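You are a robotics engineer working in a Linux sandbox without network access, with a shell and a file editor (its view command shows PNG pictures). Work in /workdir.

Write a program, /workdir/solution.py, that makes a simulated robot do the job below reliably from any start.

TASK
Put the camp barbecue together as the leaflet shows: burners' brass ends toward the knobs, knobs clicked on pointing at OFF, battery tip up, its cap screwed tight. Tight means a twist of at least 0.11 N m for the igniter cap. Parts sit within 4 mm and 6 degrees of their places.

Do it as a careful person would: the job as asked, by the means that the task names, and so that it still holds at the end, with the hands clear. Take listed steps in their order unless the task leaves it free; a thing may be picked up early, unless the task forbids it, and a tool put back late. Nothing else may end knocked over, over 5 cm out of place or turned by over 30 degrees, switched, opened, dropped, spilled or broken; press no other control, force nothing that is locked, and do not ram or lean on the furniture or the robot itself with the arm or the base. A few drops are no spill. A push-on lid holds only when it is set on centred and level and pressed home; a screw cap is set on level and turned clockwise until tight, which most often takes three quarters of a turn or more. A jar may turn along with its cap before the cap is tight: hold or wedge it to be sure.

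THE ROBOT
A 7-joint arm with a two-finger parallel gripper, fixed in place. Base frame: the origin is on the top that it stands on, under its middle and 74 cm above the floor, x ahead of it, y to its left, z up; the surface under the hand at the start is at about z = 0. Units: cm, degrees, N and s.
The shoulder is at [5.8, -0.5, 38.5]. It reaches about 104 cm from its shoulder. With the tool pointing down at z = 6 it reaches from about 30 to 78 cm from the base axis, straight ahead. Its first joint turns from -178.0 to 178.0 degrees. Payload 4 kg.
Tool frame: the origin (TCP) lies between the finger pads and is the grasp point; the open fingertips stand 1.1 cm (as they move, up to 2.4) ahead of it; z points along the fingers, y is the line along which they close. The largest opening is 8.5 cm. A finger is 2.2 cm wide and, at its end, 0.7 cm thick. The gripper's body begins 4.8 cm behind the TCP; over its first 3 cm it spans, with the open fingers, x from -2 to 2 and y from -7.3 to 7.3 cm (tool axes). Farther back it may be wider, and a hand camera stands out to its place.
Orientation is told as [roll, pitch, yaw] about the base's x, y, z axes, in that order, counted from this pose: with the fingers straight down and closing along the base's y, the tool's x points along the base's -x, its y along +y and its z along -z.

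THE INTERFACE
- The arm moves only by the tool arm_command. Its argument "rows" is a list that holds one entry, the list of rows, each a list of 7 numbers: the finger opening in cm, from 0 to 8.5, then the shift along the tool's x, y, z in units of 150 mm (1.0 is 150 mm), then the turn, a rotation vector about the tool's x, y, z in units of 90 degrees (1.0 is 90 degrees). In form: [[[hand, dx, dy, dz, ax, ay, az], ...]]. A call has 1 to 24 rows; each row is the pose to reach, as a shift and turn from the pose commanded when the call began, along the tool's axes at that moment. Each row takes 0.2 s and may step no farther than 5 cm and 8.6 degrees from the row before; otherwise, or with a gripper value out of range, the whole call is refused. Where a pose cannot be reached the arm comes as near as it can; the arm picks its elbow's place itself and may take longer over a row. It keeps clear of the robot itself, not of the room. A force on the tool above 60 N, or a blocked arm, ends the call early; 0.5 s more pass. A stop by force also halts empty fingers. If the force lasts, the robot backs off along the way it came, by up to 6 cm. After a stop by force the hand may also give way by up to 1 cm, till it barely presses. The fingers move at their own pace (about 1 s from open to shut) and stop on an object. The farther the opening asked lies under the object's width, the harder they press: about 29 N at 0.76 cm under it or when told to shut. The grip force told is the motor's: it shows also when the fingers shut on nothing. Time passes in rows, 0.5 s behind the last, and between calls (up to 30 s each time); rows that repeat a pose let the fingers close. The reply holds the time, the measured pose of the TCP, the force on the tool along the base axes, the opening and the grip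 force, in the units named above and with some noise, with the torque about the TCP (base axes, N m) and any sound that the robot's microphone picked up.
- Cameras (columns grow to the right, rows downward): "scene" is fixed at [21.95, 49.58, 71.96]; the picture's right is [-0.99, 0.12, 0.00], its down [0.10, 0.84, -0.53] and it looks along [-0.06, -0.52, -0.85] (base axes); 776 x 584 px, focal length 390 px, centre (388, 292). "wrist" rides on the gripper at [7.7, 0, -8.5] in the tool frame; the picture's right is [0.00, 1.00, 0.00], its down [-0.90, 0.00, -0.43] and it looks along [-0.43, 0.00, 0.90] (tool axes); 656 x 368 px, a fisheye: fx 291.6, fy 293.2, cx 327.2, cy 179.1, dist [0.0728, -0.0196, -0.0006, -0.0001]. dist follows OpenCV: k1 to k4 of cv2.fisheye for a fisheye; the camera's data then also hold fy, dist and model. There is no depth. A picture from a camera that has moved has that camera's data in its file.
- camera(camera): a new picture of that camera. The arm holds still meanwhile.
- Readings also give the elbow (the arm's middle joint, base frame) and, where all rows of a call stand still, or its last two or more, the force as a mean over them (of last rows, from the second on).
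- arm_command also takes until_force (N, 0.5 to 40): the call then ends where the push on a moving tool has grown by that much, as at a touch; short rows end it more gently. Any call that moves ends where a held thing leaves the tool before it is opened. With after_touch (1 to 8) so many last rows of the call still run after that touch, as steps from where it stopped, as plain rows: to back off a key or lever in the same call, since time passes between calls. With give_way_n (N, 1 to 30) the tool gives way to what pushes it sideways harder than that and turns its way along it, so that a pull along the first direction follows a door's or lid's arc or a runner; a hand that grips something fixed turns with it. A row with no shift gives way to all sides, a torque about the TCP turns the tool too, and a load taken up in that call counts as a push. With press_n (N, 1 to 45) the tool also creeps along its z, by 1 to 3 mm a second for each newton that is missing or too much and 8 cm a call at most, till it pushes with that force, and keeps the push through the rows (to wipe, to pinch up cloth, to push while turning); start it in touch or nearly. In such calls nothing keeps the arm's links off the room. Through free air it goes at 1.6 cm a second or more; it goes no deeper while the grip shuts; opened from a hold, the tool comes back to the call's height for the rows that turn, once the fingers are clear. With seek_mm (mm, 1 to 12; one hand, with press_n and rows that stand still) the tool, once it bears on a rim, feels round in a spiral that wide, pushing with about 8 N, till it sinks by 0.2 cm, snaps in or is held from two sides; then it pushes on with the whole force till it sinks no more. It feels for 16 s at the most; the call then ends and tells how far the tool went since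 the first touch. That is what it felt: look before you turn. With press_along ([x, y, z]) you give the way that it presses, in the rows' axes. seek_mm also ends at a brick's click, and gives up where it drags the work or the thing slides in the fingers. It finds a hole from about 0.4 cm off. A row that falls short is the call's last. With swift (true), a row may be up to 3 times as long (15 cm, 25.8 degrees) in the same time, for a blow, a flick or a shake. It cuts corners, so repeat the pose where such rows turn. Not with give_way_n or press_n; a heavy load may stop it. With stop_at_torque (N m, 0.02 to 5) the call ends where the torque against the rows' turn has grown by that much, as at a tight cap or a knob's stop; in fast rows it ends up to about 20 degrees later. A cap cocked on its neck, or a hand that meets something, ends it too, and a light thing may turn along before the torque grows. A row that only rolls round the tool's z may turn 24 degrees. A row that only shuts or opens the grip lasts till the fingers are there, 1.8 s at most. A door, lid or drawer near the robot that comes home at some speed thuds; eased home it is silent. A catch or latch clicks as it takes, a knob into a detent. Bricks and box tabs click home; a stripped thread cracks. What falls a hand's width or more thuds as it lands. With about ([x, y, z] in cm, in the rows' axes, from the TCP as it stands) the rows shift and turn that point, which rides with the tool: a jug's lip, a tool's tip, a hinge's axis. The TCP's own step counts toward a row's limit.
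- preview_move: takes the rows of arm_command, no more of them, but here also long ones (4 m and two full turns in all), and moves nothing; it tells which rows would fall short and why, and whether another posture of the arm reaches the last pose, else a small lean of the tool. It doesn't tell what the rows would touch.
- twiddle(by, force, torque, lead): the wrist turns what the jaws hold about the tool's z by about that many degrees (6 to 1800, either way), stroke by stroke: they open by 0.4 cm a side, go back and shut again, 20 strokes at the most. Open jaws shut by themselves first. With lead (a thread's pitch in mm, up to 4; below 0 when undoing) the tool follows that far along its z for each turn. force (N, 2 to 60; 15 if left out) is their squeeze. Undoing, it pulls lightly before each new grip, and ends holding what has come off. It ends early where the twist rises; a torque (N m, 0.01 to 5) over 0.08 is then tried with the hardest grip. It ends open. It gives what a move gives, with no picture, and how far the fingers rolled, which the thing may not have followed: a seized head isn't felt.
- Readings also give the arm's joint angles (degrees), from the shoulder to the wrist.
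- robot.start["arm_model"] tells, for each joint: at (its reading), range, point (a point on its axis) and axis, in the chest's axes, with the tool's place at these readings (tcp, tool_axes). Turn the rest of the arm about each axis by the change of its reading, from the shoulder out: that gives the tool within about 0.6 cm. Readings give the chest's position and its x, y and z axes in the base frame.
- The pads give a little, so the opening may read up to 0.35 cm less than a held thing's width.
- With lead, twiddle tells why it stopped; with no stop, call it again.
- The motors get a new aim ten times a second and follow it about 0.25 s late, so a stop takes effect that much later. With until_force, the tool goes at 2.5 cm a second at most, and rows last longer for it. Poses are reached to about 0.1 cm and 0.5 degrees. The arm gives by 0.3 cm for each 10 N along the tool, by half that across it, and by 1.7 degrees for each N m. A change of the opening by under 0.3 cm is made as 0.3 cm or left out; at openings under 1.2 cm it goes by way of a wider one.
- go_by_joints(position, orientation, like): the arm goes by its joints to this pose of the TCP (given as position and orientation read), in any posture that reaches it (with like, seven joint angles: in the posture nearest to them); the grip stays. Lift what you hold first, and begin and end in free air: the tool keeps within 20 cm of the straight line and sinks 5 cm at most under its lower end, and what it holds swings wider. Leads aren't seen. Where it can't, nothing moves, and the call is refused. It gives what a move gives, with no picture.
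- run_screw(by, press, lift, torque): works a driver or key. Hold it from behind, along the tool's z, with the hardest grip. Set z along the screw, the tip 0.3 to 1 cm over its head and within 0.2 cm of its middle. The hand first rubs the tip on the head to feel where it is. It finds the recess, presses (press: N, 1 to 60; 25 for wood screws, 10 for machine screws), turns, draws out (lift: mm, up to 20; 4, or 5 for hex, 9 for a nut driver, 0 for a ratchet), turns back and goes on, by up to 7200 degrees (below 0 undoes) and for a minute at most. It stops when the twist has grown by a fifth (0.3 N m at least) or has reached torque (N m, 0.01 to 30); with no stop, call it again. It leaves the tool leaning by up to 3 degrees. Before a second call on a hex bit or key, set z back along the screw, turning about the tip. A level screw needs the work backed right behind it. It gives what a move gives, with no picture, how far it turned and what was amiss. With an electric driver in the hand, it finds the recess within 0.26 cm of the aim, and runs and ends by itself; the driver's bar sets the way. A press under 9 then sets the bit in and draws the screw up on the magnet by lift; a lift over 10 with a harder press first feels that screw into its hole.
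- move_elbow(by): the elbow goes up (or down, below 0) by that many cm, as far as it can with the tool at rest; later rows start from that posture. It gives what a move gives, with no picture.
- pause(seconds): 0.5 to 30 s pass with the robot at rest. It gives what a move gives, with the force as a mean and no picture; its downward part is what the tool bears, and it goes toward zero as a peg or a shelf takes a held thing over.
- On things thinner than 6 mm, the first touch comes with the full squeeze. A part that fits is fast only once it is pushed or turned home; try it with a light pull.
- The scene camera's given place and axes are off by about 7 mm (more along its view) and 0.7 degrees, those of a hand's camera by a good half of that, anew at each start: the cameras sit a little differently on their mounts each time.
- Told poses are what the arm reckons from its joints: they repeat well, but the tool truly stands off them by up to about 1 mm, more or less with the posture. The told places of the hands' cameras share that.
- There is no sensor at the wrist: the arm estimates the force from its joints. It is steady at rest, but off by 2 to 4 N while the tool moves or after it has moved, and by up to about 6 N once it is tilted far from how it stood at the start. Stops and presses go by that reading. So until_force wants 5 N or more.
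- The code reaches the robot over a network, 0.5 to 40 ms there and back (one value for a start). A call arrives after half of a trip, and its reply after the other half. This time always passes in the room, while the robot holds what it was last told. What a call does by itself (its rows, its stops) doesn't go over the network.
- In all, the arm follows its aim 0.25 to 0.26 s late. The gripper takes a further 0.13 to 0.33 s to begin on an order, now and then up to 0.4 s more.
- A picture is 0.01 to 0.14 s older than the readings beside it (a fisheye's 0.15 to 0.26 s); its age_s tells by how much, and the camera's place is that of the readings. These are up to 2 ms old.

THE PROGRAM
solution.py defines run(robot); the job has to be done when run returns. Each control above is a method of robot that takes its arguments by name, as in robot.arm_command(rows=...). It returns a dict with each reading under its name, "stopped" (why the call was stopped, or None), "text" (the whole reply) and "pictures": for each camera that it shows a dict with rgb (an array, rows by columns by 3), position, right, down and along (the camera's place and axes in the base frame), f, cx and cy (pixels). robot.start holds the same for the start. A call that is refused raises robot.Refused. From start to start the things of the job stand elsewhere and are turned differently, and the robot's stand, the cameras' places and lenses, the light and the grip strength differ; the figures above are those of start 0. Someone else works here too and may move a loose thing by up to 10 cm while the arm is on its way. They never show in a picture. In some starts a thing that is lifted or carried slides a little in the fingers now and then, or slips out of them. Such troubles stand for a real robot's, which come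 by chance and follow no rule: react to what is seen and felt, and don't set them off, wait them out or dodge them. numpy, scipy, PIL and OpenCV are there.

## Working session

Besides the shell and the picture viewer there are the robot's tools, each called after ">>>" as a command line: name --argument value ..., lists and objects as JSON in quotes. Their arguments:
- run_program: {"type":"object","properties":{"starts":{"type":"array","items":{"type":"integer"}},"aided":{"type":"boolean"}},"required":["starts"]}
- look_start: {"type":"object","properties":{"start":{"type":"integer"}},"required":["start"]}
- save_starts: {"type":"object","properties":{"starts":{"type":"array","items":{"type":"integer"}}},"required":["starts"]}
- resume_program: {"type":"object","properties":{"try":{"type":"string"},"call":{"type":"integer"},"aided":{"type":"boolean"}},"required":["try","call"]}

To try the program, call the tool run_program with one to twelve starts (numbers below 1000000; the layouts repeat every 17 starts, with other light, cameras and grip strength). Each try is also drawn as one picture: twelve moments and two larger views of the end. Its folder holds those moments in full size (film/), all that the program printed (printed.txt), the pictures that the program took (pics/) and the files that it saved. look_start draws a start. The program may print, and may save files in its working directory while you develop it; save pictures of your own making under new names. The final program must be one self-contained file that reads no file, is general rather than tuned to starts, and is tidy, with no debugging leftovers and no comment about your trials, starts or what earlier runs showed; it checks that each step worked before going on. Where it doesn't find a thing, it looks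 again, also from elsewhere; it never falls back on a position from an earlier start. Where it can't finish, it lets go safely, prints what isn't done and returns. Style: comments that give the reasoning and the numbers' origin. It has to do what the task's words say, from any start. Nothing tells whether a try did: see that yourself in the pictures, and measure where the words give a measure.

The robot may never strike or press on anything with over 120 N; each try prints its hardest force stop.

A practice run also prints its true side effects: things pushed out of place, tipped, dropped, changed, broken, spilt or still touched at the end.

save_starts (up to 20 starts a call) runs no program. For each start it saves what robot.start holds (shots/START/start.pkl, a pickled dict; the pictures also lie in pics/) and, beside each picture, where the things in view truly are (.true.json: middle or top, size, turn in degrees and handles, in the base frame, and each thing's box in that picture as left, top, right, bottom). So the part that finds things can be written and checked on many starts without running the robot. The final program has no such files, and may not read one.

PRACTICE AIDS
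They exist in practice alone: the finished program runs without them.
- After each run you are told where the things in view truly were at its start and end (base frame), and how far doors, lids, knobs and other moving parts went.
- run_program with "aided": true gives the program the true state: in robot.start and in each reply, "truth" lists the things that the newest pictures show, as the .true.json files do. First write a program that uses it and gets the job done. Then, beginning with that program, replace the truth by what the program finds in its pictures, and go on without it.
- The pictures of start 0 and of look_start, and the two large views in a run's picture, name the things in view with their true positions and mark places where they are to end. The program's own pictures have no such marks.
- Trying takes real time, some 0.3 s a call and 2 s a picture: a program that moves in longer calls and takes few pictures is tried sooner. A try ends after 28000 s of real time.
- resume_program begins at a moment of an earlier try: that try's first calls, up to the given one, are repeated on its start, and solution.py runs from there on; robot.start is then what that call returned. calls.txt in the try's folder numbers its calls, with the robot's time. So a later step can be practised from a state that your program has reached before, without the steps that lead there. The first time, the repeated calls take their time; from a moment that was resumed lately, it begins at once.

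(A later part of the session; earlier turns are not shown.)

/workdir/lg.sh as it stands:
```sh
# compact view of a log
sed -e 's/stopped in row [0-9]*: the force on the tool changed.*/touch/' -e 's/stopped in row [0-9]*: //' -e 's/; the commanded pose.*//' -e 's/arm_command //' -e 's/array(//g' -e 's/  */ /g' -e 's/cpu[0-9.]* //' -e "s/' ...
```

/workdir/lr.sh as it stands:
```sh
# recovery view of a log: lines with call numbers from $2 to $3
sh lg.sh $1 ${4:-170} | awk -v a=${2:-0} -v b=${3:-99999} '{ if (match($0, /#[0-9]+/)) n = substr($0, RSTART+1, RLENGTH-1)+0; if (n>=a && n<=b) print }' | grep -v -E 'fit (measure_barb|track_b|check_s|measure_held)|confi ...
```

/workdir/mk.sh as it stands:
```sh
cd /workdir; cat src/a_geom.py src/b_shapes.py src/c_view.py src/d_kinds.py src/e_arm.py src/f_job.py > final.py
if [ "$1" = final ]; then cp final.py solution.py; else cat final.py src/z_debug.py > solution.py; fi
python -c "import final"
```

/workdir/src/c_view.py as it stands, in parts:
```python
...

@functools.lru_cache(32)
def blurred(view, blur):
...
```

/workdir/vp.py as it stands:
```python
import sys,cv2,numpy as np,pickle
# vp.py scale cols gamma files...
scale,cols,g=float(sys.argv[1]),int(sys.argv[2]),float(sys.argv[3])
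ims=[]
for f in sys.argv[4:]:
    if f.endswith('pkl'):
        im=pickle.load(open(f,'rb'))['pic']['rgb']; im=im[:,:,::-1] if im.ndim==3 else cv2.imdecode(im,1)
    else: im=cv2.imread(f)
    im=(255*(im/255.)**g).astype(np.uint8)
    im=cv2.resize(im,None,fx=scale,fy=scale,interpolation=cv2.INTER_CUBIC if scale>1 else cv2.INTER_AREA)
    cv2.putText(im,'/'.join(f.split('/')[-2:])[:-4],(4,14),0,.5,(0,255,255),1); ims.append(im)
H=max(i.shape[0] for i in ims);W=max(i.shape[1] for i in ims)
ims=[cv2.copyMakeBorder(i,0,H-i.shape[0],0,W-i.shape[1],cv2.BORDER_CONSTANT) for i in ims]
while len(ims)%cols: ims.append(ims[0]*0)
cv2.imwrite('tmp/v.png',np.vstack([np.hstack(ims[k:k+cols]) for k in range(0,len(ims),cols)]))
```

>>> run_program --starts '[143,144,145,146,147,148]' --aided true

```text
start 143: the simulator could not run this start; take another

start 144: the simulator could not run this start; take another

start 145: the program ran to its end; ended at 4226 s after 1999 calls; force stops 0; side effects: none; picture: runs/036_start145/film.png
truly, at the start (base frame, cm): camp barbecue middle [44.7, -0.7, 5.5], turned 137.0 degrees; burner tube middle [41.4, 25.1, 0.8], turned 136.0 degrees; burner tube middle [36.4, 26.5, 0.8], turned 137.0 degrees; burner tube middle [36.0, 33.8, 0.8], turned 141.0 degrees; flame guard middle [26.4, 34.4, 1.1], turned 141.0 degrees; flame guard middle [18.3, 38.7, 1.1], turned 126.0 degrees; flame guard middle [4.1, 43.2, 1.1], turned -69.0 degrees; griddle plate middle [72.5, -6.7, 1.1], turned 135.0 degrees; grill grate middle [79.4, -22.3, 0.6], turned -29.0 degrees; grill grate middle [95.3, -30.9, 0.6], turned -67.0 degrees; igniter battery middle [22.6, 17.7, 2.5], turned 105.0 degrees; gas knob middle [66.4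, 3.5, 1.4], turned 46.0 degrees; gas knob middle [63.4, 15.4, 1.4], turned 70.0 degrees; gas knob middle [55.9, 16.8, 1.4], turned 167.0 degrees; igniter cap middle [47.3, 21.9, 1.5], turned 46.0 degrees; leaflet middle [64.2, -39.2, 13.3], turned 140.0 degrees
truly, at the end (base frame, cm): camp barbecue middle [44.7, -0.7, 5.5], turned 137.0 degrees; flame guard middle [42.4, -3.4, 7.7], turned 137.0 degrees; flame guard middle [35.7, 2.9, 7.7], turned -43.0 degrees; griddle plate middle [49.0, -9.5, 10.3], turned -43.0 degrees; grill grate middle [42.4, -3.4, 9.8], turned -43.0 degrees; grill grate middle [35.6, 2.8, 9.8], turned -43.0 degrees; igniter battery middle [22.6, 17.7, 2.5], turned 105.0 degrees; gas knob middle [66.4, 3.5, 1.4], turned 46.0 degrees; gas knob middle [63.4, 15.4, 1.4], turned 70.0 degrees; gas knob middle [55.9, 16.8, 1.4], turned 167.0 degrees; igniter cap middle [47.3, 21.9, 1.5], turned 46.0 degrees; battery block middle [30.0, 16.6, 1.1], turned 135.0 degrees
0+ 2+ 3+ 4+ 5+ 6+

start 146: the program ran to its end; ended at 2791 s after 1231 calls; force stops 0; side effects: cb burner2 on the floor; picture: runs/036_start146/film.png
truly, at the start (base frame, cm): camp barbecue middle [37.6, -8.8, 5.5], turned 133.0 degrees; burner tube middle [36.4, 20.9, 0.8], turned 138.0 degrees; burner tube middle [32.3, 24.6, 0.8], turned 134.0 degrees; burner tube middle [26.3, 26.1, 0.8], turned 130.0 degrees; flame guard middle [21.4, 30.0, 1.1], turned 134.0 degrees; flame guard middle [13.6, 33.5, 1.1], turned 127.0 degrees; flame guard middle [1.9, 39.6, 1.1], turned 104.0 degrees; griddle plate middle [65.0, -15.4, 1.1], turned 136.0 degrees; grill grate middle [71.3, -27.7, 0.6], turned 151.0 degrees; grill grate middle [85.9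, -40.0, 0.6], turned -159.0 degrees; igniter battery middle [28.0, 12.5, 2.5], turned 34.0 degrees; gas knob middle [56.2, 0.9, 1.4], turned -39.0 degrees; gas knob middle [44.4, 9.7, 1.4], turned 133.0 degrees; gas knob middle [39.3, 15.0, 1.4], turned 139.0 degrees; igniter cap middle [45.9, 19.8, 1.5], turned 136.0 degrees; leaflet middle [56.5, -49.6, 13.3], turned 140.0 degrees
truly, at the end (base frame, cm): camp barbecue middle [37.6, -8.8, 5.5], turned 133.0 degrees; burner tube middle [50.2, 5.0, 7.3], turned -2.0 degrees; burner tube middle [41.2, -17.8, 5.2], turned 134.0 degrees; burner tube middle [74.7, 37.8, -73.2], turned 164.0 degrees; flame guard middle [21.4, 30.0, 1.1], turned 134.0 degrees; flame guard middle [13.6, 33.5, 1.1], turned 127.0 degrees; flame guard middle [1.9, 39.6, 1.1], turned 104.0 degrees; griddle plate middle [65.0, -15.4, 1.1], turned 136.0 degrees; grill grate middle [71.3, -27.7, 0.6], turned 151.0 degrees; grill grate middle [85.9, -40.0, 0.6], turned -159.0 degrees; igniter battery middle [28.0, 12.5, 2.5], turned 34.0 degrees; gas knob middle [56.2, 0.9, 1.4], turned -39.0 degrees; gas knob middle [43.5, 7.7, 1.4], turned 126.0 degrees; gas knob middle [39.2, 16.9, 1.4], turned 135.0 degrees; igniter cap middle [45.9, 19.8, 1.5], turned 136.0 degrees; battery block middle [23.0, 9.6, 1.1], turned 135.0 degrees
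0+ 1FAIL

start 147: the program ran to its end; ended at 3222 s after 1435 calls; force stops 0; side effects: none; picture: runs/036_start147/film.png
truly, at the start (base frame, cm): camp barbecue middle [46.6, 0.3, 5.5], turned 135.0 degrees; burner tube middle [41.4, 24.4, 0.8], turned 137.0 degrees; burner tube middle [38.3, 29.2, 0.8], turned 139.0 degrees; burner tube middle [32.8, 31.6, 0.8], turned 131.0 degrees; flame guard middle [27.5, 35.4, 1.1], turned 128.0 degrees; flame guard middle [24.0, 41.8, 1.1], turned 135.0 degrees; flame guard middle [18.8, 55.9, 1.1], turned 23.0 degrees; griddle plate middle [73.2, -5.9, 1.1], turned 134.0 degrees; grill grate middle [78.7, -16.7, 0.6], turned 132.0 degrees; grill grate middle [90.6, -32.5, 0.6], turned 78.0 degrees; igniter battery middle [26.3, 9.4, 2.5], turned -104.0 degrees; gas knob middle [69.5, 8.2, 1.4], turned 13.0 degrees; gas knob middle [61.2, 10.4, 1.4], turned 153.0 degrees; gas knob middle [58.5, 16.9, 1.4], turned 159.0 degrees; igniter cap middle [48.5, 21.8, 1.5], turned 45.0 degrees; battery block middle [30.1, 16.6, 1.1], turned 135.0 degrees
truly, at the end (base frame, cm): camp barbecue middle [46.6, 0.3, 5.5], turned 135.0 degrees; burner tube middle [44.1, -2.3, 5.2], turned 135.0 degrees; burner tube middle [50.4, -8.6, 5.2], turned 135.0 degrees; burner tube middle [38.5, 32.5, 7.3], turned 180.0 degrees; flame guard middle [27.5, 35.4, 1.1], turned 128.0 degrees; flame guard middle [24.0, 41.8, 1.1], turned 135.0 degrees; flame guard middle [18.8, 55.9, 1.1], turned 23.0 degrees; griddle plate middle [73.2, -5.9, 1.1], turned 134.0 degrees; grill grate middle [78.7, -16.7, 0.6], turned 132.0 degrees; grill grate middle [90.6, -32.5, 0.6], turned 78.0 degrees; igniter battery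 middle [26.3, 9.4, 2.5], turned -104.0 degrees; gas knob middle [69.5, 8.2, 1.4], turned 13.0 degrees; gas knob middle [61.2, 10.4, 1.4], turned 153.0 degrees; gas knob middle [58.5, 16.9, 1.4], turned 159.0 degrees; igniter cap middle [48.8, 21.5, 1.5], turned 44.0 degrees; battery block middle [30.1, 16.6, 1.1], turned 135.0 degrees
0+ 1+ 2FAIL

start 148: the program ran to its end; ended at 1907 s after 963 calls; force stops 0; side effects: none; picture: runs/036_start148/film.png
truly, at the start (base frame, cm): camp barbecue middle [41.1, -4.9, 5.5], turned 137.0 degrees; burner tube middle [32.6, 17.2, 0.8], turned 134.0 degrees; burner tube middle [31.8, 22.9, 0.8], turned 138.0 degrees; burner tube middle [28.2, 27.7, 0.8], turned 122.0 degrees; flame guard middle [22.6, 32.0, 1.1], turned 137.0 degrees; flame guard middle [13.0, 35.7, 1.1], turned 138.0 degrees; flame guard middle [4.7, 44.7, 1.1], turned -49.0 degrees; griddle plate middle [67.1, -13.2, 1.1], turned 134.0 degrees; grill grate middle [73.8, -22.1, 0.6], turned 135.0 degrees; grill grate middle [80.1, -39.6, 0.6], turned 101.0 degrees; igniter battery middle [18.4, -6.1, 2.5], turned -68.0 degrees; gas knob middle [63.8, -2.6, 1.4], turned 114.0 degrees; gas knob middle [57.9, 2.7, 1.4], turned 149.0 degrees; gas knob middle [49.4, 12.6, 1.4], turned 46.0 degrees; igniter cap middle [55.1, 10.2, 1.5], turned 114.0 degrees; battery block middle [23.0, 9.5, 1.1], turned 135.0 degrees
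truly, at the end (base frame, cm): camp barbecue middle [41.1, -4.9, 5.5], turned 137.0 degrees; flame guard middle [38.7, -7.6, 7.7], turned 137.0 degrees; flame guard middle [32.2, -1.3, 7.7], turned -44.0 degrees; griddle plate middle [45.2, -13.7, 10.3], turned -44.0 degrees; grill grate middle [38.6, -7.5, 9.8], turned 137.0 degrees; grill grate middle [32.1, -1.3, 9.8], turned 136.0 degrees; igniter battery middle [18.4, -6.1, 2.5], turned -68.0 degrees; gas knob middle [63.8, -2.6, 1.4], turned 114.0 degrees; gas knob middle [57.9, 2.7, 1.4], turned 149.0 degrees; gas knob middle [49.4, 12.6, 1.4], turned 46.0 degrees; igniter cap middle [55.1, 10.2, 1.5], turned 114.0 degrees; battery block middle [23.0, 9.5, 1.1], turned 135.0 degrees
0+ 2+ 4+
```

```bash
cd /workdir; ls runs/036_start143 runs/036_start144 2>&1 | head; sh lr.sh 036_start147 0 99999 190 | grep -v 'descend\|remeasure #\|take #' | tail -75
```

```text
runs/036_start143:
err.txt
hunt030.pkl
log.txt
pics
printed.txt
solution.py
v001_measure_barbecue.pkl
v002_measure_barbecue.pkl
v003_measure_barbecue.pklsed: can't read 036_start147/log.txt: No such file or directory
```

```bash
cd /workdir && for s in 143 144; do ls -la --time-style=full-iso runs/036_start$s | awk '{print $5,$7,$9}' | sort -k2 | sed -n '2,4p;$p'; tail -4 runs/036_start$s/log.txt | cut -c1-200; cat runs/036_start$s/printed.txt | tail -5; ls runs/036_start$s/pics | wc -l; done; ls -la --time-style=full-iso runs/036_start14[5-8]/{log.txt,solution.py} | awk '{print $5,$7,$9}'; cat lg.sh; df -h /workdir | tail -1; free -m; du -sh runs
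```

```text
95625 10:48:34.399482090 solution.py
0 10:48:34.748555400 printed.txt
135210 10:48:55.208333354 v001_measure_barbecue.pkl
16886 10:58:04.046492320 err.txt
  HUNT #143 v30 n4 burner at [ 18. -16.   1.] sure 0.47 [ 18.5 -16.2   0.8] tilt 1 | true off 0.1 tilt 0 
  plan #143 t251 cpu0.0 ('burner', array([ 32.3, -28.1,  81. ]), 'w2.2 at[0. 0.] yaw-90 pitch0 lean0 rest0 cost0.0 room0.8', array([0. , 0. , 4.4, 0. , 0. , 0. ]))
     confirms remeasure 0.53
  remeasure #148 t265 cpu3.8 v31 true [-0.04  0.05] -0.2 t0
68
95625 10:48:34.600440794 solution.py
0 10:48:34.939429966 printed.txt
147556 10:48:46.004313510 v001_measure_barbecue.pkl
146833 11:07:55.929600770 v046_examine.pkl
  withdraw #158 t272 cpu0.4
     fit measure_barbecue [-0.03  0.5   1.98  0.    0.   -0.   -0.    0.    0.  ] 0.51
  measure_barbecue #176 t341 cpu80.6 [ 41.82   3.32   0.     0.     0.   133.27] [ 0.13 -0.71 -0.17 -0.32  0.5  -0.43]
  survey #197 t373 cpu7.5 [-36.5  25.6  -2. ] MISSING ['burner', 'burner'] leads [[21, -14], [17, -15], [20, -26], [-64, -38]]
98
24920 12:21:21.742703115 runs/036_start145/log.txt
95625 10:49:09.675172001 runs/036_start145/solution.py
12662 11:55:12.490636926 runs/036_start146/log.txt
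95625 10:48:34.583913152 runs/036_start146/solution.py
14367 12:04:07.434659489 runs/036_start147/log.txt
95625 10:48:24.236016301 runs/036_start147/solution.py
15058 11:37:12.758591385 runs/036_start148/log.txt
95625 10:49:06.404349682 runs/036_start148/solution.py
# compact view of a log
sed -e 's/stopped in row [0-9]*: the force on the tool changed.*/touch/' -e 's/stopped in row [0-9]*: //' -e 's/; the commanded pose.*//' -e 's/arm_command //' -e 's/array(//g' -e 's/  */ /g' -e 's/cpu[0-9.]* //' -e "s/'until_force'/uf/" $1/log.txt | cut -c1-${2:-170}
/dev/vda        252G  6.7G   75G   9% /
               total        used        free      shared  buff/cache   available
Mem:            3984         375        3450          13         399        3608
Swap:              0           0           0
4.9G	runs
```

```bash
cd /workdir && f() { sh lr.sh runs/$1 $2 $3 175 | grep -v 'descend\|remeasure #\|take #\|None$\|withdraw' | sed -e 's/ t[0-9]* / /' -e 's/ n4 / /' -e 's/flame guard/guard/g' -e "s/, \[[^]]*\]))$//" ; }; f 036_start147 0 510 | cut -c1-140; echo; f 036_start146 0 900 | cut -c1-140
```

```text
 survey #39 burne[ 21. -16.6 2.9] burne[ 26.6 -17.9 3.9] burne[ 32.1 -15.6 -3.2] [-40.4 17.7 8. ] MISSING [] leads []
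 plan #39 ('burner', [ 26.6, -17.9, 3.9]), 'w2.2 at[0. 0.] yaw90 pitch0 lean0 rest0 cost0.0 room0.8'
DROP 0 burner [ -0.6 -11.7 13.6] 54
 survey #98 burne[ 32.1 -15.6 -3.2] burne[ 20.9 -16.7 2.8] [-40.4 17.7 6. ] MISSING ['burner'] leads [[-1, -12]]
 HUNT #113 v27 burner at [ -1. -12. 8.] sure 0.51 [ -2.1 -12.3 10.8] tilt 6 | true off 0.1 tilt 6 
 plan #113 ('burner', [ -2.1, -12.2, 18.6]), 'w2.2 at[ 0. -2.] yaw90 pitch0 lean6 rest0 cost0.1 room0.3'
 check_seat #140 ===== 1
RESULT 0 burner True 140
 plan #140 ('burner', [ 32.1, -15.6, -3.2]), 'w2.2 at[0. 0.] yaw90 pitch0 lean0 rest0 cost0.0 room0.8'
DROP 1 burner [ 14.2 -13.6 13.5] 153
 survey #197 burne[ 21.1 -16.7 1.8] [-40.8 17.7 6. ] MISSING ['burner'] leads [[14, -14], [13, -29]]
 HUNT #212 v45 burner at [ 14. -14. 8.] sure 0.36 [ 15.9 -17. 1. ] tilt 90 | true off 0.2 tilt 90 
 HUNT #227 v49 burner at [ 16. -17. 1.] sure 0.37 [ 15.9 -17. 0.9] tilt 90 | true off 0.2 tilt 90 
 HUNT #243 v53 burner at [ 13. -29. 1.] sure 0.39 [ 16. -17. 1.] tilt 90 | true off 0.2 tilt 90 
 HUNT #258 v57 burner at [ 4. -24. 8.] sure 0.23 [ 17.8 -22.5 5.5] tilt 128 | true off 7.3 tilt 90 [ 15.9 -16.9 1.1]
 HUNT #274 v61 burner at [ 18. -27. 8.] sure 0.37 [ 16. -17. 1.] tilt 89 | true off 0.1 tilt 90 
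 HUNT #290 v65 burner at [ 28. -17. 8.] sure 0.38 [ 15.9 -16.9 1. ] tilt 88 | true off 0.1 tilt 90 
 HUNT #305 v69 burner at [24. -4. 8.] sure 0.25 [ 22.6 -15.4 5.1] tilt 103 | true off 4.8 tilt 0 [ 21. -16.7 0.8]
 HUNT #320 v73 burner at [10. -0. 8.] sure 0.27 [-5.6 -1.3 9. ] tilt 136 | true off 5.2 tilt 0 [-9. -0.1 5.2]
 HUNT #336 v77 burner at [-6. -1. 9.] sure 0.23 [-8.8 0. 6.7] tilt 135 | true off 1.5 tilt 0 [-9. -0.1 5.2]
 HUNT #351 v81 burner at [ 1. -10. 8.] sure 0.17 [-5.2 -3.4 11.1] tilt 112 | true off 7.7 tilt 0 [-9. -0.1 5.2]
 plan #351 ('burner', [ 21.1, -16.7, 1.8]), 'w2.2 at[ 0. -2.] yaw90 pitch0 lean0 rest0 cost0.1 room0.8'
 check_seat #381 ===== 2
RESULT 1 burner True 241
 plan #381 ('burner', [ 16.7, -17. , 1.9]), 'w1.6 at[ 1.8 -6. ] yaw-72 pitch90 lean1 rest3 cost6.3 room0.5'
 HUNT #413 v88 burner at [ 29. -18. 1.] sure 0.41 [ 28.7 -18.4 1. ] tilt 80 | true off 0.2 tilt 90 
 HUNT #428 v92 burner at [ 19. -28. 1.] sure 0.12 [ 27. -22.9 5. ] tilt 61 | true off 6.2 tilt 90 [ 28.8 -18.4 1.1]
 HUNT #445 v96 burner at [ 33. -32. 1.] sure 0.39 [ 28.9 -18.3 1. ] tilt 90 | true off 0.1 tilt 90 
 HUNT #459 v100 burner at [ 42. -22. 1.] sure 0.45 [ 28.8 -18.3 1. ] tilt 88 | true off 0.2 tilt 90 
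 HUNT #473 v104 burner at [39. -8. 1.] sure 0.40 [ 29. -18.2 1.4] tilt 85 | true off 0.3 tilt 90 
 HUNT #492 v108 burner at [25. -5. 1.] sure 0.37 [ 29.1 -18.3 1.4] tilt 101 | true off 0.4 tilt 90 
 HUNT #509 v112 burner at [ 15. -15. 1.] sure 0.39 [ 28.8 -18.4 1. ] tilt 89 | true off 0.2 tilt 90 
 rearrange #509 cpu36.4
 plan #509 ('burner', [ 29.4, -18.2, 13. ]), 'w2.0 at[2. 0.7] yaw90 pitch64 lean36 rest0 cost1.4 room0.8'

 survey #36 burne[ 22.5 -23.2 4.8] burne[ 27.9 -22.8 0.6] burne[ 33.1 -19.4 -3.8] [-42.7 11.1 6. ] MISSING [] leads []
 plan #36 ('burner', [ 22.5, -23.2, 4.8]), 'w2.2 at[0. 0.] yaw90 pitch0 lean0 rest0 cost0.0 room0.8'
DROP 0 burner [ 2.9 -17.4 13.4] 50
 survey #95 burne[ 33.1 -19.5 -3.6] burne[ 28. -22.9 0.7] [-42.7 11.1 6. ] MISSING ['burner'] leads [[3, -17], [11, -31]]
 HUNT #110 v27 burner at [ 3. -17. 8.] sure 0.53 [ 10.9 -30.9 1.2] tilt 91 | true off 0.1 tilt 90 
 HUNT #126 v31 burner at [ 11. -31. 1.] sure 0.47 [ 10.9 -31. 1.1] tilt 90 | true off 0.1 tilt 90 
 plan #126 ('burner', [ 28. , -22.9, 0.7]), 'w2.2 at[0. 0.] yaw-90 pitch0 lean0 rest0 cost0.0 room0.8'
 check_seat #156 ===== 1
RESULT 0 burner True 156
 plan #156 ('burner', [ 33.1, -19.5, -3.6]), 'w2.2 at[0. 0.] yaw90 pitch0 lean0 rest0 cost0.0 room0.8'
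DROP 1 burner [ 27.3 -20.1 13.5] 170
 171 {} [30.69, 22.4, 16.2] 4.69 thud 
 survey #214 [-42.7 11.1 6. ] MISSING ['burner', 'burner'] leads [[27, -20], [11, -31], [24, -20], [11, -31]]
 HUNT #230 v50 burner at [ 11. -31. 1.] sure 0.49 [ 10.9 -31. 1.1] tilt 89 | true off 0.1 tilt 90 
 HUNT #245 v54 burner at [ 24. -20. 1.] sure 0.51 [ 23.9 -20. 0.8] tilt 179 | true off 0.1 tilt 180 
 plan #245 ('burner', [ 23.9, -20. , 0.4]), 'w2.2 at[-0. -0.9] yaw-90 pitch140 lean40 rest1 cost2.9 room0.8'
 HUNT #279 v58 burner at [ 3. -28. 7.] sure 0.23 [ 10.9 -31.3 2.5] tilt 93 | true off 1.5 tilt 90 [ 10.9 -31. 1.1]
 HUNT #294 v62 burner at [ -7. -38. 7.] sure 0.29 [ 9.4 -31.2 2.9] tilt 89 | true off 2.4 tilt 90 [ 10.9 -31. 1.1]
 HUNT #310 v66 burner at [ 9. -31. 3.] sure 0.24 [ 11.1 -30.7 3. ] tilt 106 | true off 2.0 tilt 90 [ 10.9 -31. 1.1]
 HUNT #325 v70 burner at [ 7. -42. 7.] sure 0.27 [ 10.4 -31.7 2.6] tilt 125 | true off 1.7 tilt 90 [ 10.9 -31. 1.1]
 HUNT #340 v74 burner at [ 17. -32. 7.] sure 0.30 [ 11.4 -31. 3.1] tilt 109 | true off 2.1 tilt 90 [ 10.9 -31. 1.1]
 HUNT #356 v78 burner at [ 13. -18. 7.] sure 0.25 [ 11.5 -30.9 2.6] tilt 122 | true off 1.6 tilt 90 [ 10.9 -31. 1.1]
 HUNT #371 v82 burner at [ -1. -15. 7.] sure 0.15 [ -2.9 -28.9 12.6] tilt 165 | true off 8.1 tilt 90 [ 3.2 -28.2 7.3]
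 HUNT #387 v86 burner at [-10. -25. 7.] sure 0.10 [-14.7 -34.4 0.6] tilt 95 | true off 20.1 tilt 90 [ 3.2 -28.2 7.3]
 rearrange #387 cpu42.5
 plan #387 ('burner', [ 11.7, -30.8, -121.5]), 'w1.6 at[-2. -2.1] yaw45 pitch90 lean40 rest1 cost3.2 room0.6'
 HUNT #421 v90 burner at [ 3. -26. 7.] sure 0.55 [ -1. -31.9 1. ] tilt 178 | true off 0.2 tilt 180 
 HUNT #436 v94 burner at [ -1. -32. 1.] sure 0.55 [ -1. -32. 0.9] tilt 178 | true off 0.1 tilt 180 
 HUNT #451 v98 burner at [ -6. -36. 7.] sure 0.12 [ -1.1 -32. 1.3] tilt 175 | true off 0.5 tilt 180 [ -1. -31.9 0.8]
 HUNT #467 v102 burner at [ 7. -40. 7.] sure 0.28 [ -0.7 -32.7 2.5] tilt 144 | true off 1.8 tilt 180 [ -1. -31.9 0.8]
 HUNT #482 v106 burner at [ 17. -30. 7.] sure 0.20 [ 4.3 -34.2 4.6] tilt 146 | true off 6.9 tilt 180 [ -1. -31.9 0.8]
 HUNT #499 v110 burner at [ 13. -16. 7.] sure 0.16 [ 7.7 -29.8 9.9] tilt 132 | true off 6.3 tilt 90 [ 3.1 -26.2 7.3]
 HUNT #514 v114 burner at [ -1. -13. 7.] sure 0.26 [ -1. -26.6 6.4] tilt 121 | true off 4.2 tilt 90 [ 3.1 -26.2 7.3]
 HUNT #529 v118 burner at [ -1. -27. 6.] sure 0.29 [ -0.4 -31.2 3.6] tilt 101 | true off 3.0 tilt 180 [ -1. -31.9 0.8]
 HUNT #545 v122 burner at [-10. -23. 7.] sure 0.25 [ -0.9 -31.8 1.7] tilt 104 | true off 0.9 tilt 180 [ -1. -31.9 0.8]
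 rearrange #545 cpu44.6
 plan #545 ('burner', [ -1. , -32. , 0.9]), 'w2.2 at[-0. 0.9] yaw-90 pitch140 lean40 rest1 cost2.9 room0.8'
 HUNT #582 v126 burner at [ 3. -28. 7.] sure 0.35 [ 10.4 -21.5 1.2] tilt 140 | true off 0.2 tilt 141 
 HUNT #597 v130 burner at [ 10. -22. 1.] sure 0.38 [ 10.4 -21.5 1. ] tilt 140 | true off 0.1 tilt 141 
 HUNT #613 v134 burner at [ -7. -38. 7.] sure 0.11 [-13.7 -37.7 6.4] tilt 115 | true off 19.3 tilt 90 [ 3. -28. 7.3]
 HUNT #629 v138 burner at [ 7. -42. 7.] sure 0.08 [ -0.4 -42.8 10.7] tilt 100 | true off 15.5 tilt 90 [ 3. -28. 7.3]
 HUNT #645 v142 burner at [ 17. -32. 7.] sure 0.25 [ 11. -21.9 1.5] tilt 127 | true off 0.9 tilt 141 [ 10.4 -21.5 1. ]
 HUNT #661 v146 burner at [ 13. -18. 7.] sure 0.36 [ 10.5 -21.5 1.1] tilt 138 | true off 0.2 tilt 141 
 HUNT #676 v150 burner at [ -1. -15. 7.] sure 0.28 [ 9.8 -21. 3.5] tilt 134 | true off 2.6 tilt 141 [ 10.4 -21.5 1. ]
 HUNT #691 v154 burner at [-10. -25. 7.] sure 0.09 [-12.6 -34.5 0.6] tilt 155 | true off 18.2 tilt 90 [ 3. -28. 7.3]
 rearrange #691 cpu36.9
 plan #691 ('burner', [ 10.2, -21. , -26.5]), 'w2.3 at[-1.1 -6.9] yaw-90 pitch132 lean41 rest1 cost3.6 room0.8'
 694 {uf: 15} [51.93, 7.85, 5.78] 3.61 thud, thud 
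 HUNT #725 v158 burner at [ 1. -22. 7.] sure 0.14 [ -4.1 -32.7 28. ] tilt 168 | true off 23.8 tilt 90 [ 1.3 -22.2 7.3]
 HUNT #740 v162 burner at [ 3. -28. 7.] sure 0.14 [ 18.7 -36.3 9.7] tilt 128 | true off 22.6 tilt 90 [ 1.3 -22.2 7.3]
 HUNT #755 v166 burner at [ -9. -32. 7.] sure 0.08 [ -7.1 -34.4 0.4] tilt 112 | true off 16.3 tilt 90 [ 1.3 -22.2 7.3]
 HUNT #770 v170 burner at [ 5. -36. 7.] sure 0.12 [ -0.9 -39.5 6.5] tilt 82 | true off 17.4 tilt 90 [ 1.3 -22.2 7.3]
 HUNT #785 v174 burner at [ 15. -26. 7.] sure 0.14 [ -0.3 -21.5 11.4] tilt 88 | true off 4.5 tilt 90 [ 1.3 -22.2 7.3]
 HUNT #800 v178 burner at [ 11. -12. 7.] sure 0.15 [ -3. -11.4 17.1] tilt 106 | true off 15.2 tilt 90 [ 1.3 -22.2 7.3]
 HUNT #815 v182 burner at [-3. -9. 7.] sure 0.24 [-8.8 0.1 7.6] tilt 129 | true off 2.4 tilt 0 [-9. 0.1 5.2]
 HUNT #831 v186 burner at [-12. -19. 7.] sure 0.18 [-12.9 -8.3 14. ] tilt 89 | true off 12.7 tilt 0 [-9. 0.1 5.2]
 rearrange #831 cpu44.6
!! SETBACK install 831 no burner is to be seen [51.69 -5.43 22.1 ] 8.47 [ -7. -16. 22.]
 survey #870 [-42.7 11.1 6. ] MISSING ['burner', 'burner'] leads [[3, -28], [3, -26], [3, -28], [1, -22], [70, -32], [-38, -35], [-22, -35],
 HUNT #885 v201 burner at [ 1. -22. 7.] sure 0.10 [ -1.3 -33. 18.7] tilt 89 | true off 15.9 tilt 90 [ 1.3 -22.2 7.3]
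```

```bash
cd /workdir && R=runs/036_start147; grep -A4 'plan #509.*w2.0\|plan #645.*w1.6\|plan #381' $R/log.txt | grep 'take #\|descend' | cut -c1-100; python vp.py 1.2 2 0.9 $R/v14[1-4]* $R/v11[34]*
```

```text
  descend #389 t820 cpu0.0 -0.01 [-0.3, -2.7, -1.1]
  take #390 t821 cpu0.1 1.6 22.6
  descend #394 t833 cpu0.0 0.16 [1.2, -0.2, -0.4]
  descend #519 t1135 cpu0.0 0.01 [-1.1, -1.1, -0.1]
  take #520 t1136 cpu0.1 1.76 23.0
  descend #529 t1170 cpu0.0 -0.06 [-1.5, -1.7, -0.2]
  descend #653 t1461 cpu0.0 0.05 [0.9, -0.9, -0.8]
  take #654 t1462 cpu0.1 1.6 22.7
  descend #659 t1476 cpu0.0 -0.01 [-1.2, -1.0, 2.6]
```

View /workdir/tmp/v.png

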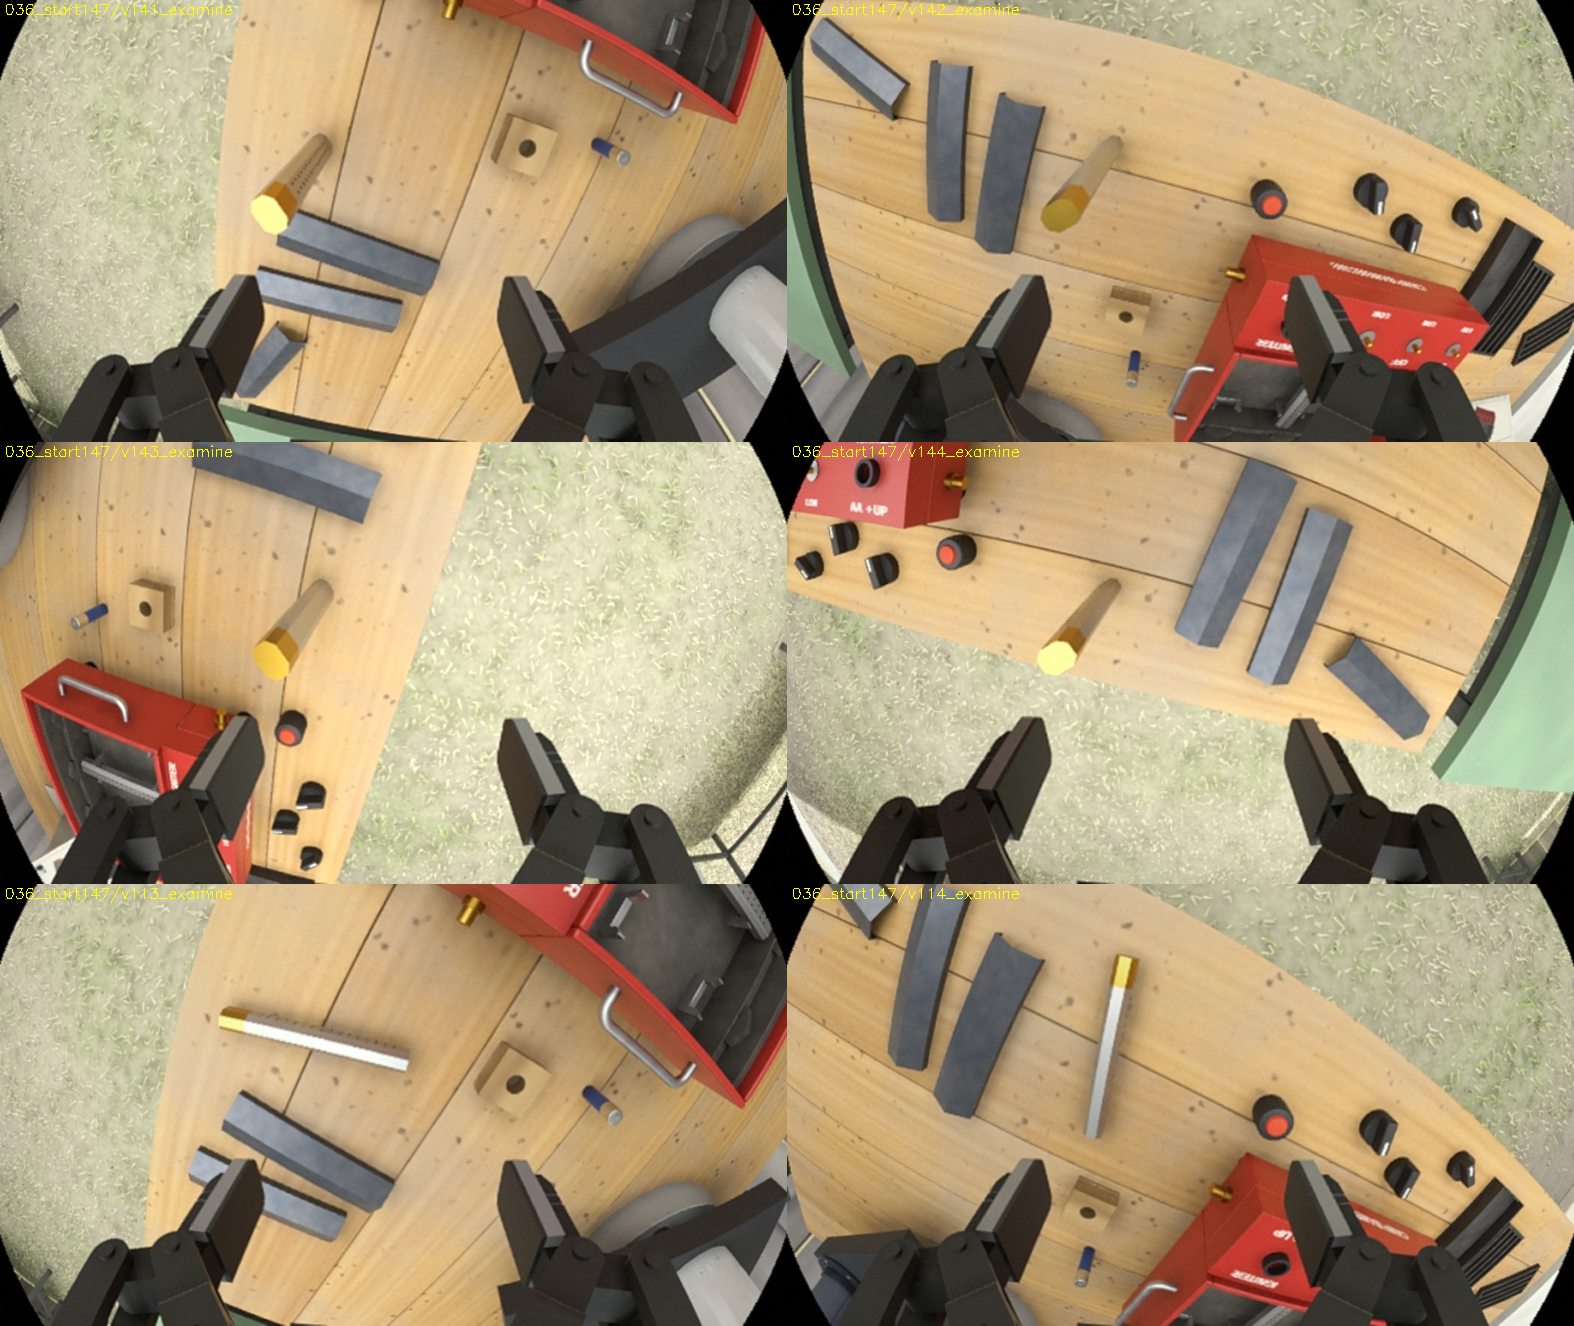

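```bash
cd /workdir && export OMP_NUM_THREADS=1 OPENBLAS_NUM_THREADS=1 && sed -i 's/@functools.lru_cache(32)/@functools.lru_cache(4)/' src/c_view.py && sh mk.sh && for s in 145 148; do sh lr.sh runs/036_start$s 0 9999 175 | grep -v 'descend\|remeasure #\|None$\|withdraw\|survey\|check_seat\|rearrange\|thud' | sed -e 's/ t[0-9]* / /' -e 's/ n4 / /' -e 's/flame guard/guard/g' -e "s/, \[[^]]*\]))$//" -e 's/HUNT #[0-9]* /H/' -e 's/true off/off/' -e 's/ \[[^]]*\]$//' | awk '/^ H/ && $0 ~ /sure 0\.[01]/ {next} /take #/{printf " w%s", $3; next} {printf "\n%s", $0}' | cut -c1-135; done
```

```text
 plan #37 ('burner', [ 29.8, -23.1, 4.2]), 'w2.2 at[0. 0.] yaw90 pitch0 lean0 rest0 cost0.0 room0.8' w2.2
DROP 0 burner [-6.8 -7.6 13.6] 52
 Hv27 burner at [-7. -8. 8.] sure 0.47 [-8.2 1.1 3.8] tilt 2 | off 0.0 tilt 0 
 Hv31 burner at [-8. 1. 4.] sure 0.47 [-8.2 1.1 3.8] tilt 3 | off 0.1 tilt 0 
 plan #125 ('burner', [ -8.3, 1.2, -38.1]), 'w2.2 at[0. 0.] yaw-90 pitch0 lean3 rest0 cost0.0 room0.3' w2.23
RESULT 0 burner True 151
 plan #151 ('burner', [ 20. , -20.3, -1. ]), 'w2.2 at[0. 0.] yaw90 pitch0 lean0 rest0 cost0.2 room0.8' w2.2
 plan #182 ('burner', [ 24.5, -18. , -0.6]), 'w2.2 at[0. 0.] yaw90 pitch0 lean0 rest0 cost0.0 room0.8' w2.2
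DROP 2 burner [ 9.8 -6.2 13.5] 195
 Hv52 burner at [10. -6. 8.] sure 0.26 [ 0.3 -0. 6.4] tilt 101 | off 1.3 tilt 0
 Hv56 burner at [ 0. -0. 6.] sure 0.29 [-8.5 0.1 6.5] tilt 115 | off 1.3 tilt 0
 Hv60 burner at [-8. 0. 6.] sure 0.28 [-8.6 0.1 6.7] tilt 52 | off 1.5 tilt 0
 Hv72 burner at [ 13. -20. 8.] sure 0.22 [ 8.7 -4.5 6.1] tilt 130 | off 3.0 tilt 29
 Hv80 burner at [20. 3. 8.] sure 0.37 [10.2 -2.2 7.3] tilt 29 | off 0.1 tilt 29 
 Hv84 burner at [10. -2. 7.] sure 0.30 [1. 0. 7.1] tilt 116 | off 2.2 tilt 0
 Hv88 burner at [7. 7. 8.] sure 0.32 [0.9 0.6 8.9] tilt 81 | off 3.9 tilt 0
 Hv92 burner at [-4. -2. 8.] sure 0.32 [-8.6 0. 6.3] tilt 93 | off 1.2 tilt 0
 plan #411 ('burner', [-7.9, 0. , 2.7]), 'w2.0 at[ 2. -0.7] yaw90 pitch64 lean23 rest0 cost1.4 room0.7'
!! SETBACK take 420 the fingers did not close on the burner [48.51 -8.68 9.04] 0.0
 Hv107 burner at [-9. 0. 7.] sure 0.33 [-8.7 0.2 6.3] tilt 95 | off 1.2 tilt 0
 Hv111 burner at [ 68. -31. 1.] sure 0.25 [ 78.3 -16.9 0.8] tilt 106 | off 70.1 tilt 29
 Hv115 burner at [ 68. -37. 1.] sure 0.24 [ 78. -27.4 0.7] tilt 107 | off 72.8 tilt 29
 Hv119 burner at [-19. -9. 7.] sure 0.24 [-25.6 5.7 9.5] tilt 131 | off 18.1 tilt 0
 Hv127 burner at [ 5. -4. 7.] sure 0.27 [0.5 0.1 6.8] tilt 34 | off 1.7 tilt 0
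 Hv131 burner at [0. 0. 7.] sure 0.34 [-8.4 0.1 6.4] tilt 81 | off 1.3 tilt 0
 Hv135 burner at [ 2. 10. 7.] sure 0.32 [-7.7 0.6 7.4] tilt 19 | off 2.6 tilt 0
 Hv139 burner at [-12. 14. 7.] sure 0.25 [-9. 1.4 8.6] tilt 161 | off 3.7 tilt 0
 Hv143 burner at [-22. 4. 7.] sure 0.34 [-9.8 0.3 7.1] tilt 22 | off 2.1 tilt 0
 plan #618 ('burner', [-7.9, 0.2, 8.6]), 'w2.0 at[ 1.6 -0.9] yaw90 pitch113 lean36 rest1 cost3.0 room0.4'
 627 {} [48.26, -8.05, 8.45] 0.0 the held thing left the tool
!! SETBACK take 627 the fingers did not close on the burner [48.26 -8.05 8.45] 0.0
 Hv157 burner at [-9. 0. 6.] sure 0.37 [ 0.5 -0.2 3.5] tilt 170 | off 1.9 tilt 0
 Hv161 burner at [ 1. -0. 3.] sure 0.33 [10.1 -2.2 7.2] tilt 30 | off 0.1 tilt 29 
 Hv165 burner at [10. -2. 7.] sure 0.32 [ 0.3 -0.1 6.3] tilt 83 | off 1.2 tilt 0
 Hv167 n2 burner at [-47. -32. 1.] sure 0.24 [-62.7 -22.7 16.9] tilt 89 | off 59.5 tilt 0
 Hv171 burner at [ 68. -37. 1.] sure 0.22 [ 78. -28.9 0.5] tilt 110 | off 73.3 tilt 29
 Hv175 burner at [-19. -9. 6.] sure 0.33 [-2.3 -3.5 8.3] tilt 123 | off 5.1 tilt 0
 Hv179 burner at [-2. -3. 8.] sure 0.34 [-0.3 0.1 7.5] tilt 89 | off 2.3 tilt 0
 Hv183 burner at [-0. 0. 8.] sure 0.28 [-8.6 0.1 6.4] tilt 85 | off 1.3 tilt 0
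 Hv187 burner at [ -6. -13. 6.] sure 0.26 [-0.5 0.2 7.4] tilt 132 | off 2.2 tilt 0
 Hv191 burner at [ 5. -4. 6.] sure 0.28 [ 9.9 -2.2 7.1] tilt 109 | off 0.2 tilt 29 
 Hv195 burner at [ 2. 10. 6.] sure 0.30 [-8.2 0.4 7.1] tilt 74 | off 2.1 tilt 0
 Hv199 burner at [-12. 14. 6.] sure 0.26 [-9. 1.3 8.5] tilt 163 | off 3.5 tilt 0
 Hv203 burner at [-22. 4. 6.] sure 0.30 [-11.8 1.9 9.9] tilt 60 | off 5.8 tilt 0
 Hv207 burner at [-12. 2. 10.] sure 0.33 [-0.6 0.4 6.5] tilt 97 | off 1.4 tilt 0
!! SETBACK install 880 no burner is to be seen [ 43.88 -10.87 25.09] 8.53
 Hv222 burner at [-9. 0. 6.] sure 0.28 [-8.9 0.1 6.5] tilt 101 | off 1.3 tilt 0
 Hv226 burner at [ 67. -36. 1.] sure 0.20 [ 78.2 -27.7 0.4] tilt 108 | off 73.0 tilt 29
 Hv230 burner at [-19. -9. 6.] sure 0.24 [-27.7 5.8 9.5] tilt 86 | off 20.1 tilt 0
 Hv234 burner at [ -6. -13. 6.] sure 0.25 [-0.4 2.5 6.7] tilt 144 | off 2.9 tilt 0
 Hv238 burner at [-0. 2. 7.] sure 0.36 [10.1 -2.2 7.3] tilt 29 | off 0.1 tilt 29 
 Hv242 burner at [10. -2. 7.] sure 0.30 [10.2 -2. 7.5] tilt 26 | off 0.3 tilt 29 
 Hv246 burner at [ 5. -4. 6.] sure 0.31 [ 0.3 -0.2 6.6] tilt 90 | off 1.5 tilt 0
 Hv250 burner at [ 2. 10. 6.] sure 0.29 [-0.2 -1. 3.8] tilt 172 | off 1.7 tilt 0
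 Hv254 burner at [-0. -1. 4.] sure 0.29 [-8.5 0.1 6.5] tilt 78 | off 1.4 tilt 0
 Hv258 burner at [-12. 14. 6.] sure 0.29 [-8.5 1.2 8.2] tilt 90 | off 3.2 tilt 0
 Hv262 burner at [-22. 4. 6.] sure 0.29 [-11.8 1.8 10. ] tilt 118 | off 5.8 tilt 0
 Hv266 burner at [-12. 2. 10.] sure 0.35 [-8.7 0.1 6.7] tilt 91 | off 1.5 tilt 0
 plan #1108 ('burner', [10.2, -2.4, -9. ]), 'w2.2 at[-0. -2.4] yaw90 pitch15 lean12 rest0 cost0.2 room0.8' w2.2
RESULT 2 burner True 953
 plan #1135 ('guard', [ 37.2, -16.9, 3.7]), 'w4.4 at[0. 0.] yaw90 pitch0 lean0 rest0 cost0.0 room0.8' w4.39
DROP 3 guard [ 37.2 -16.8 12. ] 1147
 Hv284 guard at [ 37. -17. 1.] sure 0.41 [ 37.2 -16.8 1.1] tilt 0 | off 0.1 tilt 0 
 plan #1205 ('guard', [ 37.2, -16.8, 3.4]), 'w4.4 at[0. 0.] yaw-90 pitch0 lean0 rest0 cost0.0 room0.8' w4.39
RESULT 3 guard True 103
 plan #1238 ('guard', [ 46.1, -14.6, 168.7]), 'w4.4 at[0. 0.] yaw90 pitch0 lean0 rest0 cost0.0 room0.8' w4.39
DROP 4 guard [ 46.1 -14.6 10.5] 1255
 Hv303 guard at [ 46. -15. 1.] sure 0.45 [ 46.1 -14.6 1. ] tilt 0 | off 0.1 tilt 0 
 plan #1318 ('guard', [ 46.1, -14.6, 170.6]), 'w4.4 at[0. 0.] yaw-90 pitch0 lean0 rest0 cost0.0 room0.8' w4.39
 1333 {} [21.86, 37.31, 15.47] 3.2 the held thing left the tool
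!! SETBACK install 1333 the held thing left the tool
 Hv319 guard at [ 45. -15. 1.] sure 0.45 [ 45.5 -14.7 1.1] tilt 0 | off 0.0 tilt 0 
 plan #1391 ('guard', [ 45.5, -14.7, -10.7]), 'w4.4 at[0. 2.] yaw90 pitch0 lean0 rest0 cost0.1 room0.8' w4.39
RESULT 4 guard True 184
 plan #1422 ('guard', [ 59.5, -8.3, 153.7]), 'w4.4 at[0. 0.] yaw90 pitch0 lean0 rest0 cost0.0 room0.8' w4.39
DROP 5 guard [11. 0.9 13.5] 1438
 Hv338 guard at [11. 1. 8.] sure 0.30 [ 7. -0.6 6.5] tilt 160 | off 0.1 tilt 160 
 Hv342 guard at [ 7. -1. 7.] sure 0.31 [ 7. -0.6 6.6] tilt 160 | off 0.1 tilt 160 
 plan #1510 ('guard', [ 7. , -0.3, 30.8]), 'w0.2 at[ 2.1 -0.9] yaw-90 pitch140 lean22 rest1 cost2.9 room0.8' w0.22
 plan #1672 ('guard', [ 21.8, -21.9, 56.5]), 'w4.4 at[-0. 0.9] yaw-90 pitch50 lean40 rest0 cost1.1 room0.8' w4.39
 Hv382 guard at [ 29. -24. 2.] sure 0.38 [ 28.7 -24.3 1.1] tilt 0 | off 0.0 tilt 0 
 plan #1705 ('guard', [ 28.7, -24.3, 103.5]), 'w4.4 at[0. 0.] yaw-90 pitch0 lean0 rest0 cost0.0 room0.8' w4.39
RESULT 5 guard True 312
 plan #1734 ('griddle', [-24.5, -18. , 178.1]), 'w0.3 at[4.2 0. ] yaw90 pitch0 lean0 rest0 cost0.0 room0.8' w0.36
DROP 6 griddle [-24.6 -18. 7. ] 1749
 Hv401 griddle at [-25. -18. 1.] sure 0.72 [-24.7 -18. 1.1] tilt 0 | off 0.1 tilt 0 
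 plan #1805 ('griddle', [-24.7, -18. , -2.3]), 'w0.3 at[-4.2 0. ] yaw90 pitch0 lean0 rest0 cost0.0 room0.8' w0.36
RESULT 6 griddle True 101
 drag #1843
 plan #1884 ('grate', [-30.6, -10.8, 16. ]), 'w4.64 at[0. 0.] yaw90 pitch0 lean0 rest0 cost0.0 room0.8' w4.64
 drag #1923
 plan #1965 ('grate', [-30.9, -10.4, 157.7]), 'w4.64 at[0. 0.] yaw90 pitch0 lean0 rest0 cost0.0 room0.8' w4.64

 plan #39 ('burner', [ 31.9, -18.2, -14.2]), 'w2.2 at[0. 0.] yaw90 pitch0 lean0 rest0 cost0.0 room0.8' w2.2
DROP 0 burner [ 11.9 -18.7 13.5] 52
 Hv27 burner at [ 15. -17. 1.] sure 0.26 [ 25. -17.2 2.7] tilt 67 | off 2.1 tilt 0
 Hv31 burner at [ 25. -17. 3.] sure 0.22 [ 21.8 -13.7 2.5] tilt 99 | off 1.8 tilt 0
 Hv35 burner at [ 12. -19. 8.] sure 0.25 [ 25.5 -17.2 1.9] tilt 94 | off 1.1 tilt 0
 Hv43 burner at [ 15. -32. 8.] sure 0.42 [ 12.5 -19.3 6.7] tilt 60 | off 0.1 tilt 60 
 Hv47 burner at [ 25. -23. 8.] sure 0.22 [ 26.2 -17.4 2.2] tilt 84 | off 1.4 tilt 0
 Hv51 burner at [22. -9. 8.] sure 0.26 [ 21.6 -13.7 1.7] tilt 93 | off 0.9 tilt 0
 Hv55 burner at [ 22. -14. 2.] sure 0.24 [ 21.6 -13.7 1.9] tilt 97 | off 1.1 tilt 0
 Hv59 burner at [ 9. -5. 8.] sure 0.26 [ 20.6 -13.7 2.4] tilt 151 | off 1.8 tilt 0
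 plan #251 ('burner', [ 26. , -17.1, 1.2]), 'w2.2 at[0. 0.] yaw-90 pitch0 lean0 rest0 cost0.0 room0.7' w2.2
RESULT 0 burner True 280
 plan #280 ('burner', [ 21.5, -13.6, -2.2]), 'w2.2 at[ 0. -2.7] yaw-90 pitch30 lean30 rest0 cost0.4 room0.8' w2.2
!! SETBACK install 310 no burner is to be seen [38.66 -7.5 20.99] 8.52
 plan #348 ('burner', [ 14.2, -20.9, -26.5]), 'w2.2 at[-0. -0.4] yaw90 pitch15 lean15 rest0 cost0.1 room0.8'
!! SETBACK remeasure 354 the burner is no longer where it lay [44.08 17.82 6.3 ] 3.48
 plan #395 ('burner', [ 14.4, -22.5, -23.6]), 'w2.2 at[ 0. -2.] yaw90 pitch0 lean0 rest0 cost0.1 room0.8' w2.2
DROP 2 burner [ 12. -18.7 13.5] 409
 Hv108 burner at [ 12. -19. 8.] sure 0.47 [ 20.8 -19.5 0.8] tilt 4 | off 0.1 tilt 0 
 Hv112 burner at [ 21. -19. 1.] sure 0.49 [ 20.8 -19.5 0.6] tilt 108 | off 0.3 tilt 0 
 plan #483 ('burner', [ 21.3, -20. , -33.6]), 'w2.0 at[ 1.6 -0.9] yaw-90 pitch113 lean41 rest1 cost3.0 room0.8'
!! SETBACK take 492 the fingers did not close on the burner [38.03 21.3 3.02] 2.28
 Hv127 burner at [ 21. -19. 1.] sure 0.51 [ 20.8 -19.4 0.8] tilt 0 | off 0.1 tilt 0 
 plan #548 ('burner', [ 20.8, -19.4, -49.8]), 'w2.2 at[0. 0.] yaw90 pitch0 lean0 rest0 cost0.0 room0.8' w2.2
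RESULT 2 burner True 267
 plan #577 ('guard', [ 39. , -17.4, 0.6]), 'w4.4 at[0. 0.] yaw90 pitch0 lean0 rest0 cost0.0 room0.8' w4.4
 589 {uf: 15} [22.58, 31.99, 5.82] 3.36 the held thing left the tool
!! SETBACK install 589 the held thing left the tool
 Hv146 guard at [ 38. -17. 1.] sure 0.45 [ 38.1 -17.1 1. ] tilt 0 | off 0.1 tilt 0 
 plan #645 ('guard', [ 38.1, -17.1, 0.5]), 'w4.4 at[0. 0.] yaw-90 pitch0 lean0 rest0 cost0.0 room0.8' w4.4
 plan #679 ('guard', [ 48.4, -13.5, 1.1]), 'w4.4 at[0. 0.] yaw90 pitch0 lean0 rest0 cost0.0 room0.8' w4.4
DROP 4 guard [ 48.3 -13.4 10.5] 693
 Hv165 guard at [ 48. -13. 1.] sure 0.41 [ 48.3 -13.3 1. ] tilt 0 | off 0.1 tilt 0 
 plan #752 ('guard', [ 48.3, -13.3, -2.3]), 'w4.4 at[0. 0.] yaw-90 pitch0 lean0 rest0 cost0.0 room0.8' w4.4
RESULT 4 guard True 105
 plan #784 ('guard', [ 60.6, -14.3, 174. ]), 'w4.4 at[0. 0.] yaw90 pitch0 lean0 rest0 cost0.0 room0.8' w4.4
 plan #821 ('griddle', [-24.5, -15.4, 177.8]), 'w0.3 at[4.2 0. ] yaw90 pitch0 lean0 rest0 cost0.1 room0.6' w0.36
 plan #851 ('grate', [-35.5, -13.6, 178.6]), 'w4.64 at[0. 0.] yaw90 pitch0 lean0 rest0 cost0.0 room0.8' w4.64
 drag #891
 plan #932 ('grate', [-35. , -4.7, 144.4]), 'w4.64 at[0. 0.] yaw90 pitch0 lean0 rest0 cost0.0 room0.8' w4.64
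```

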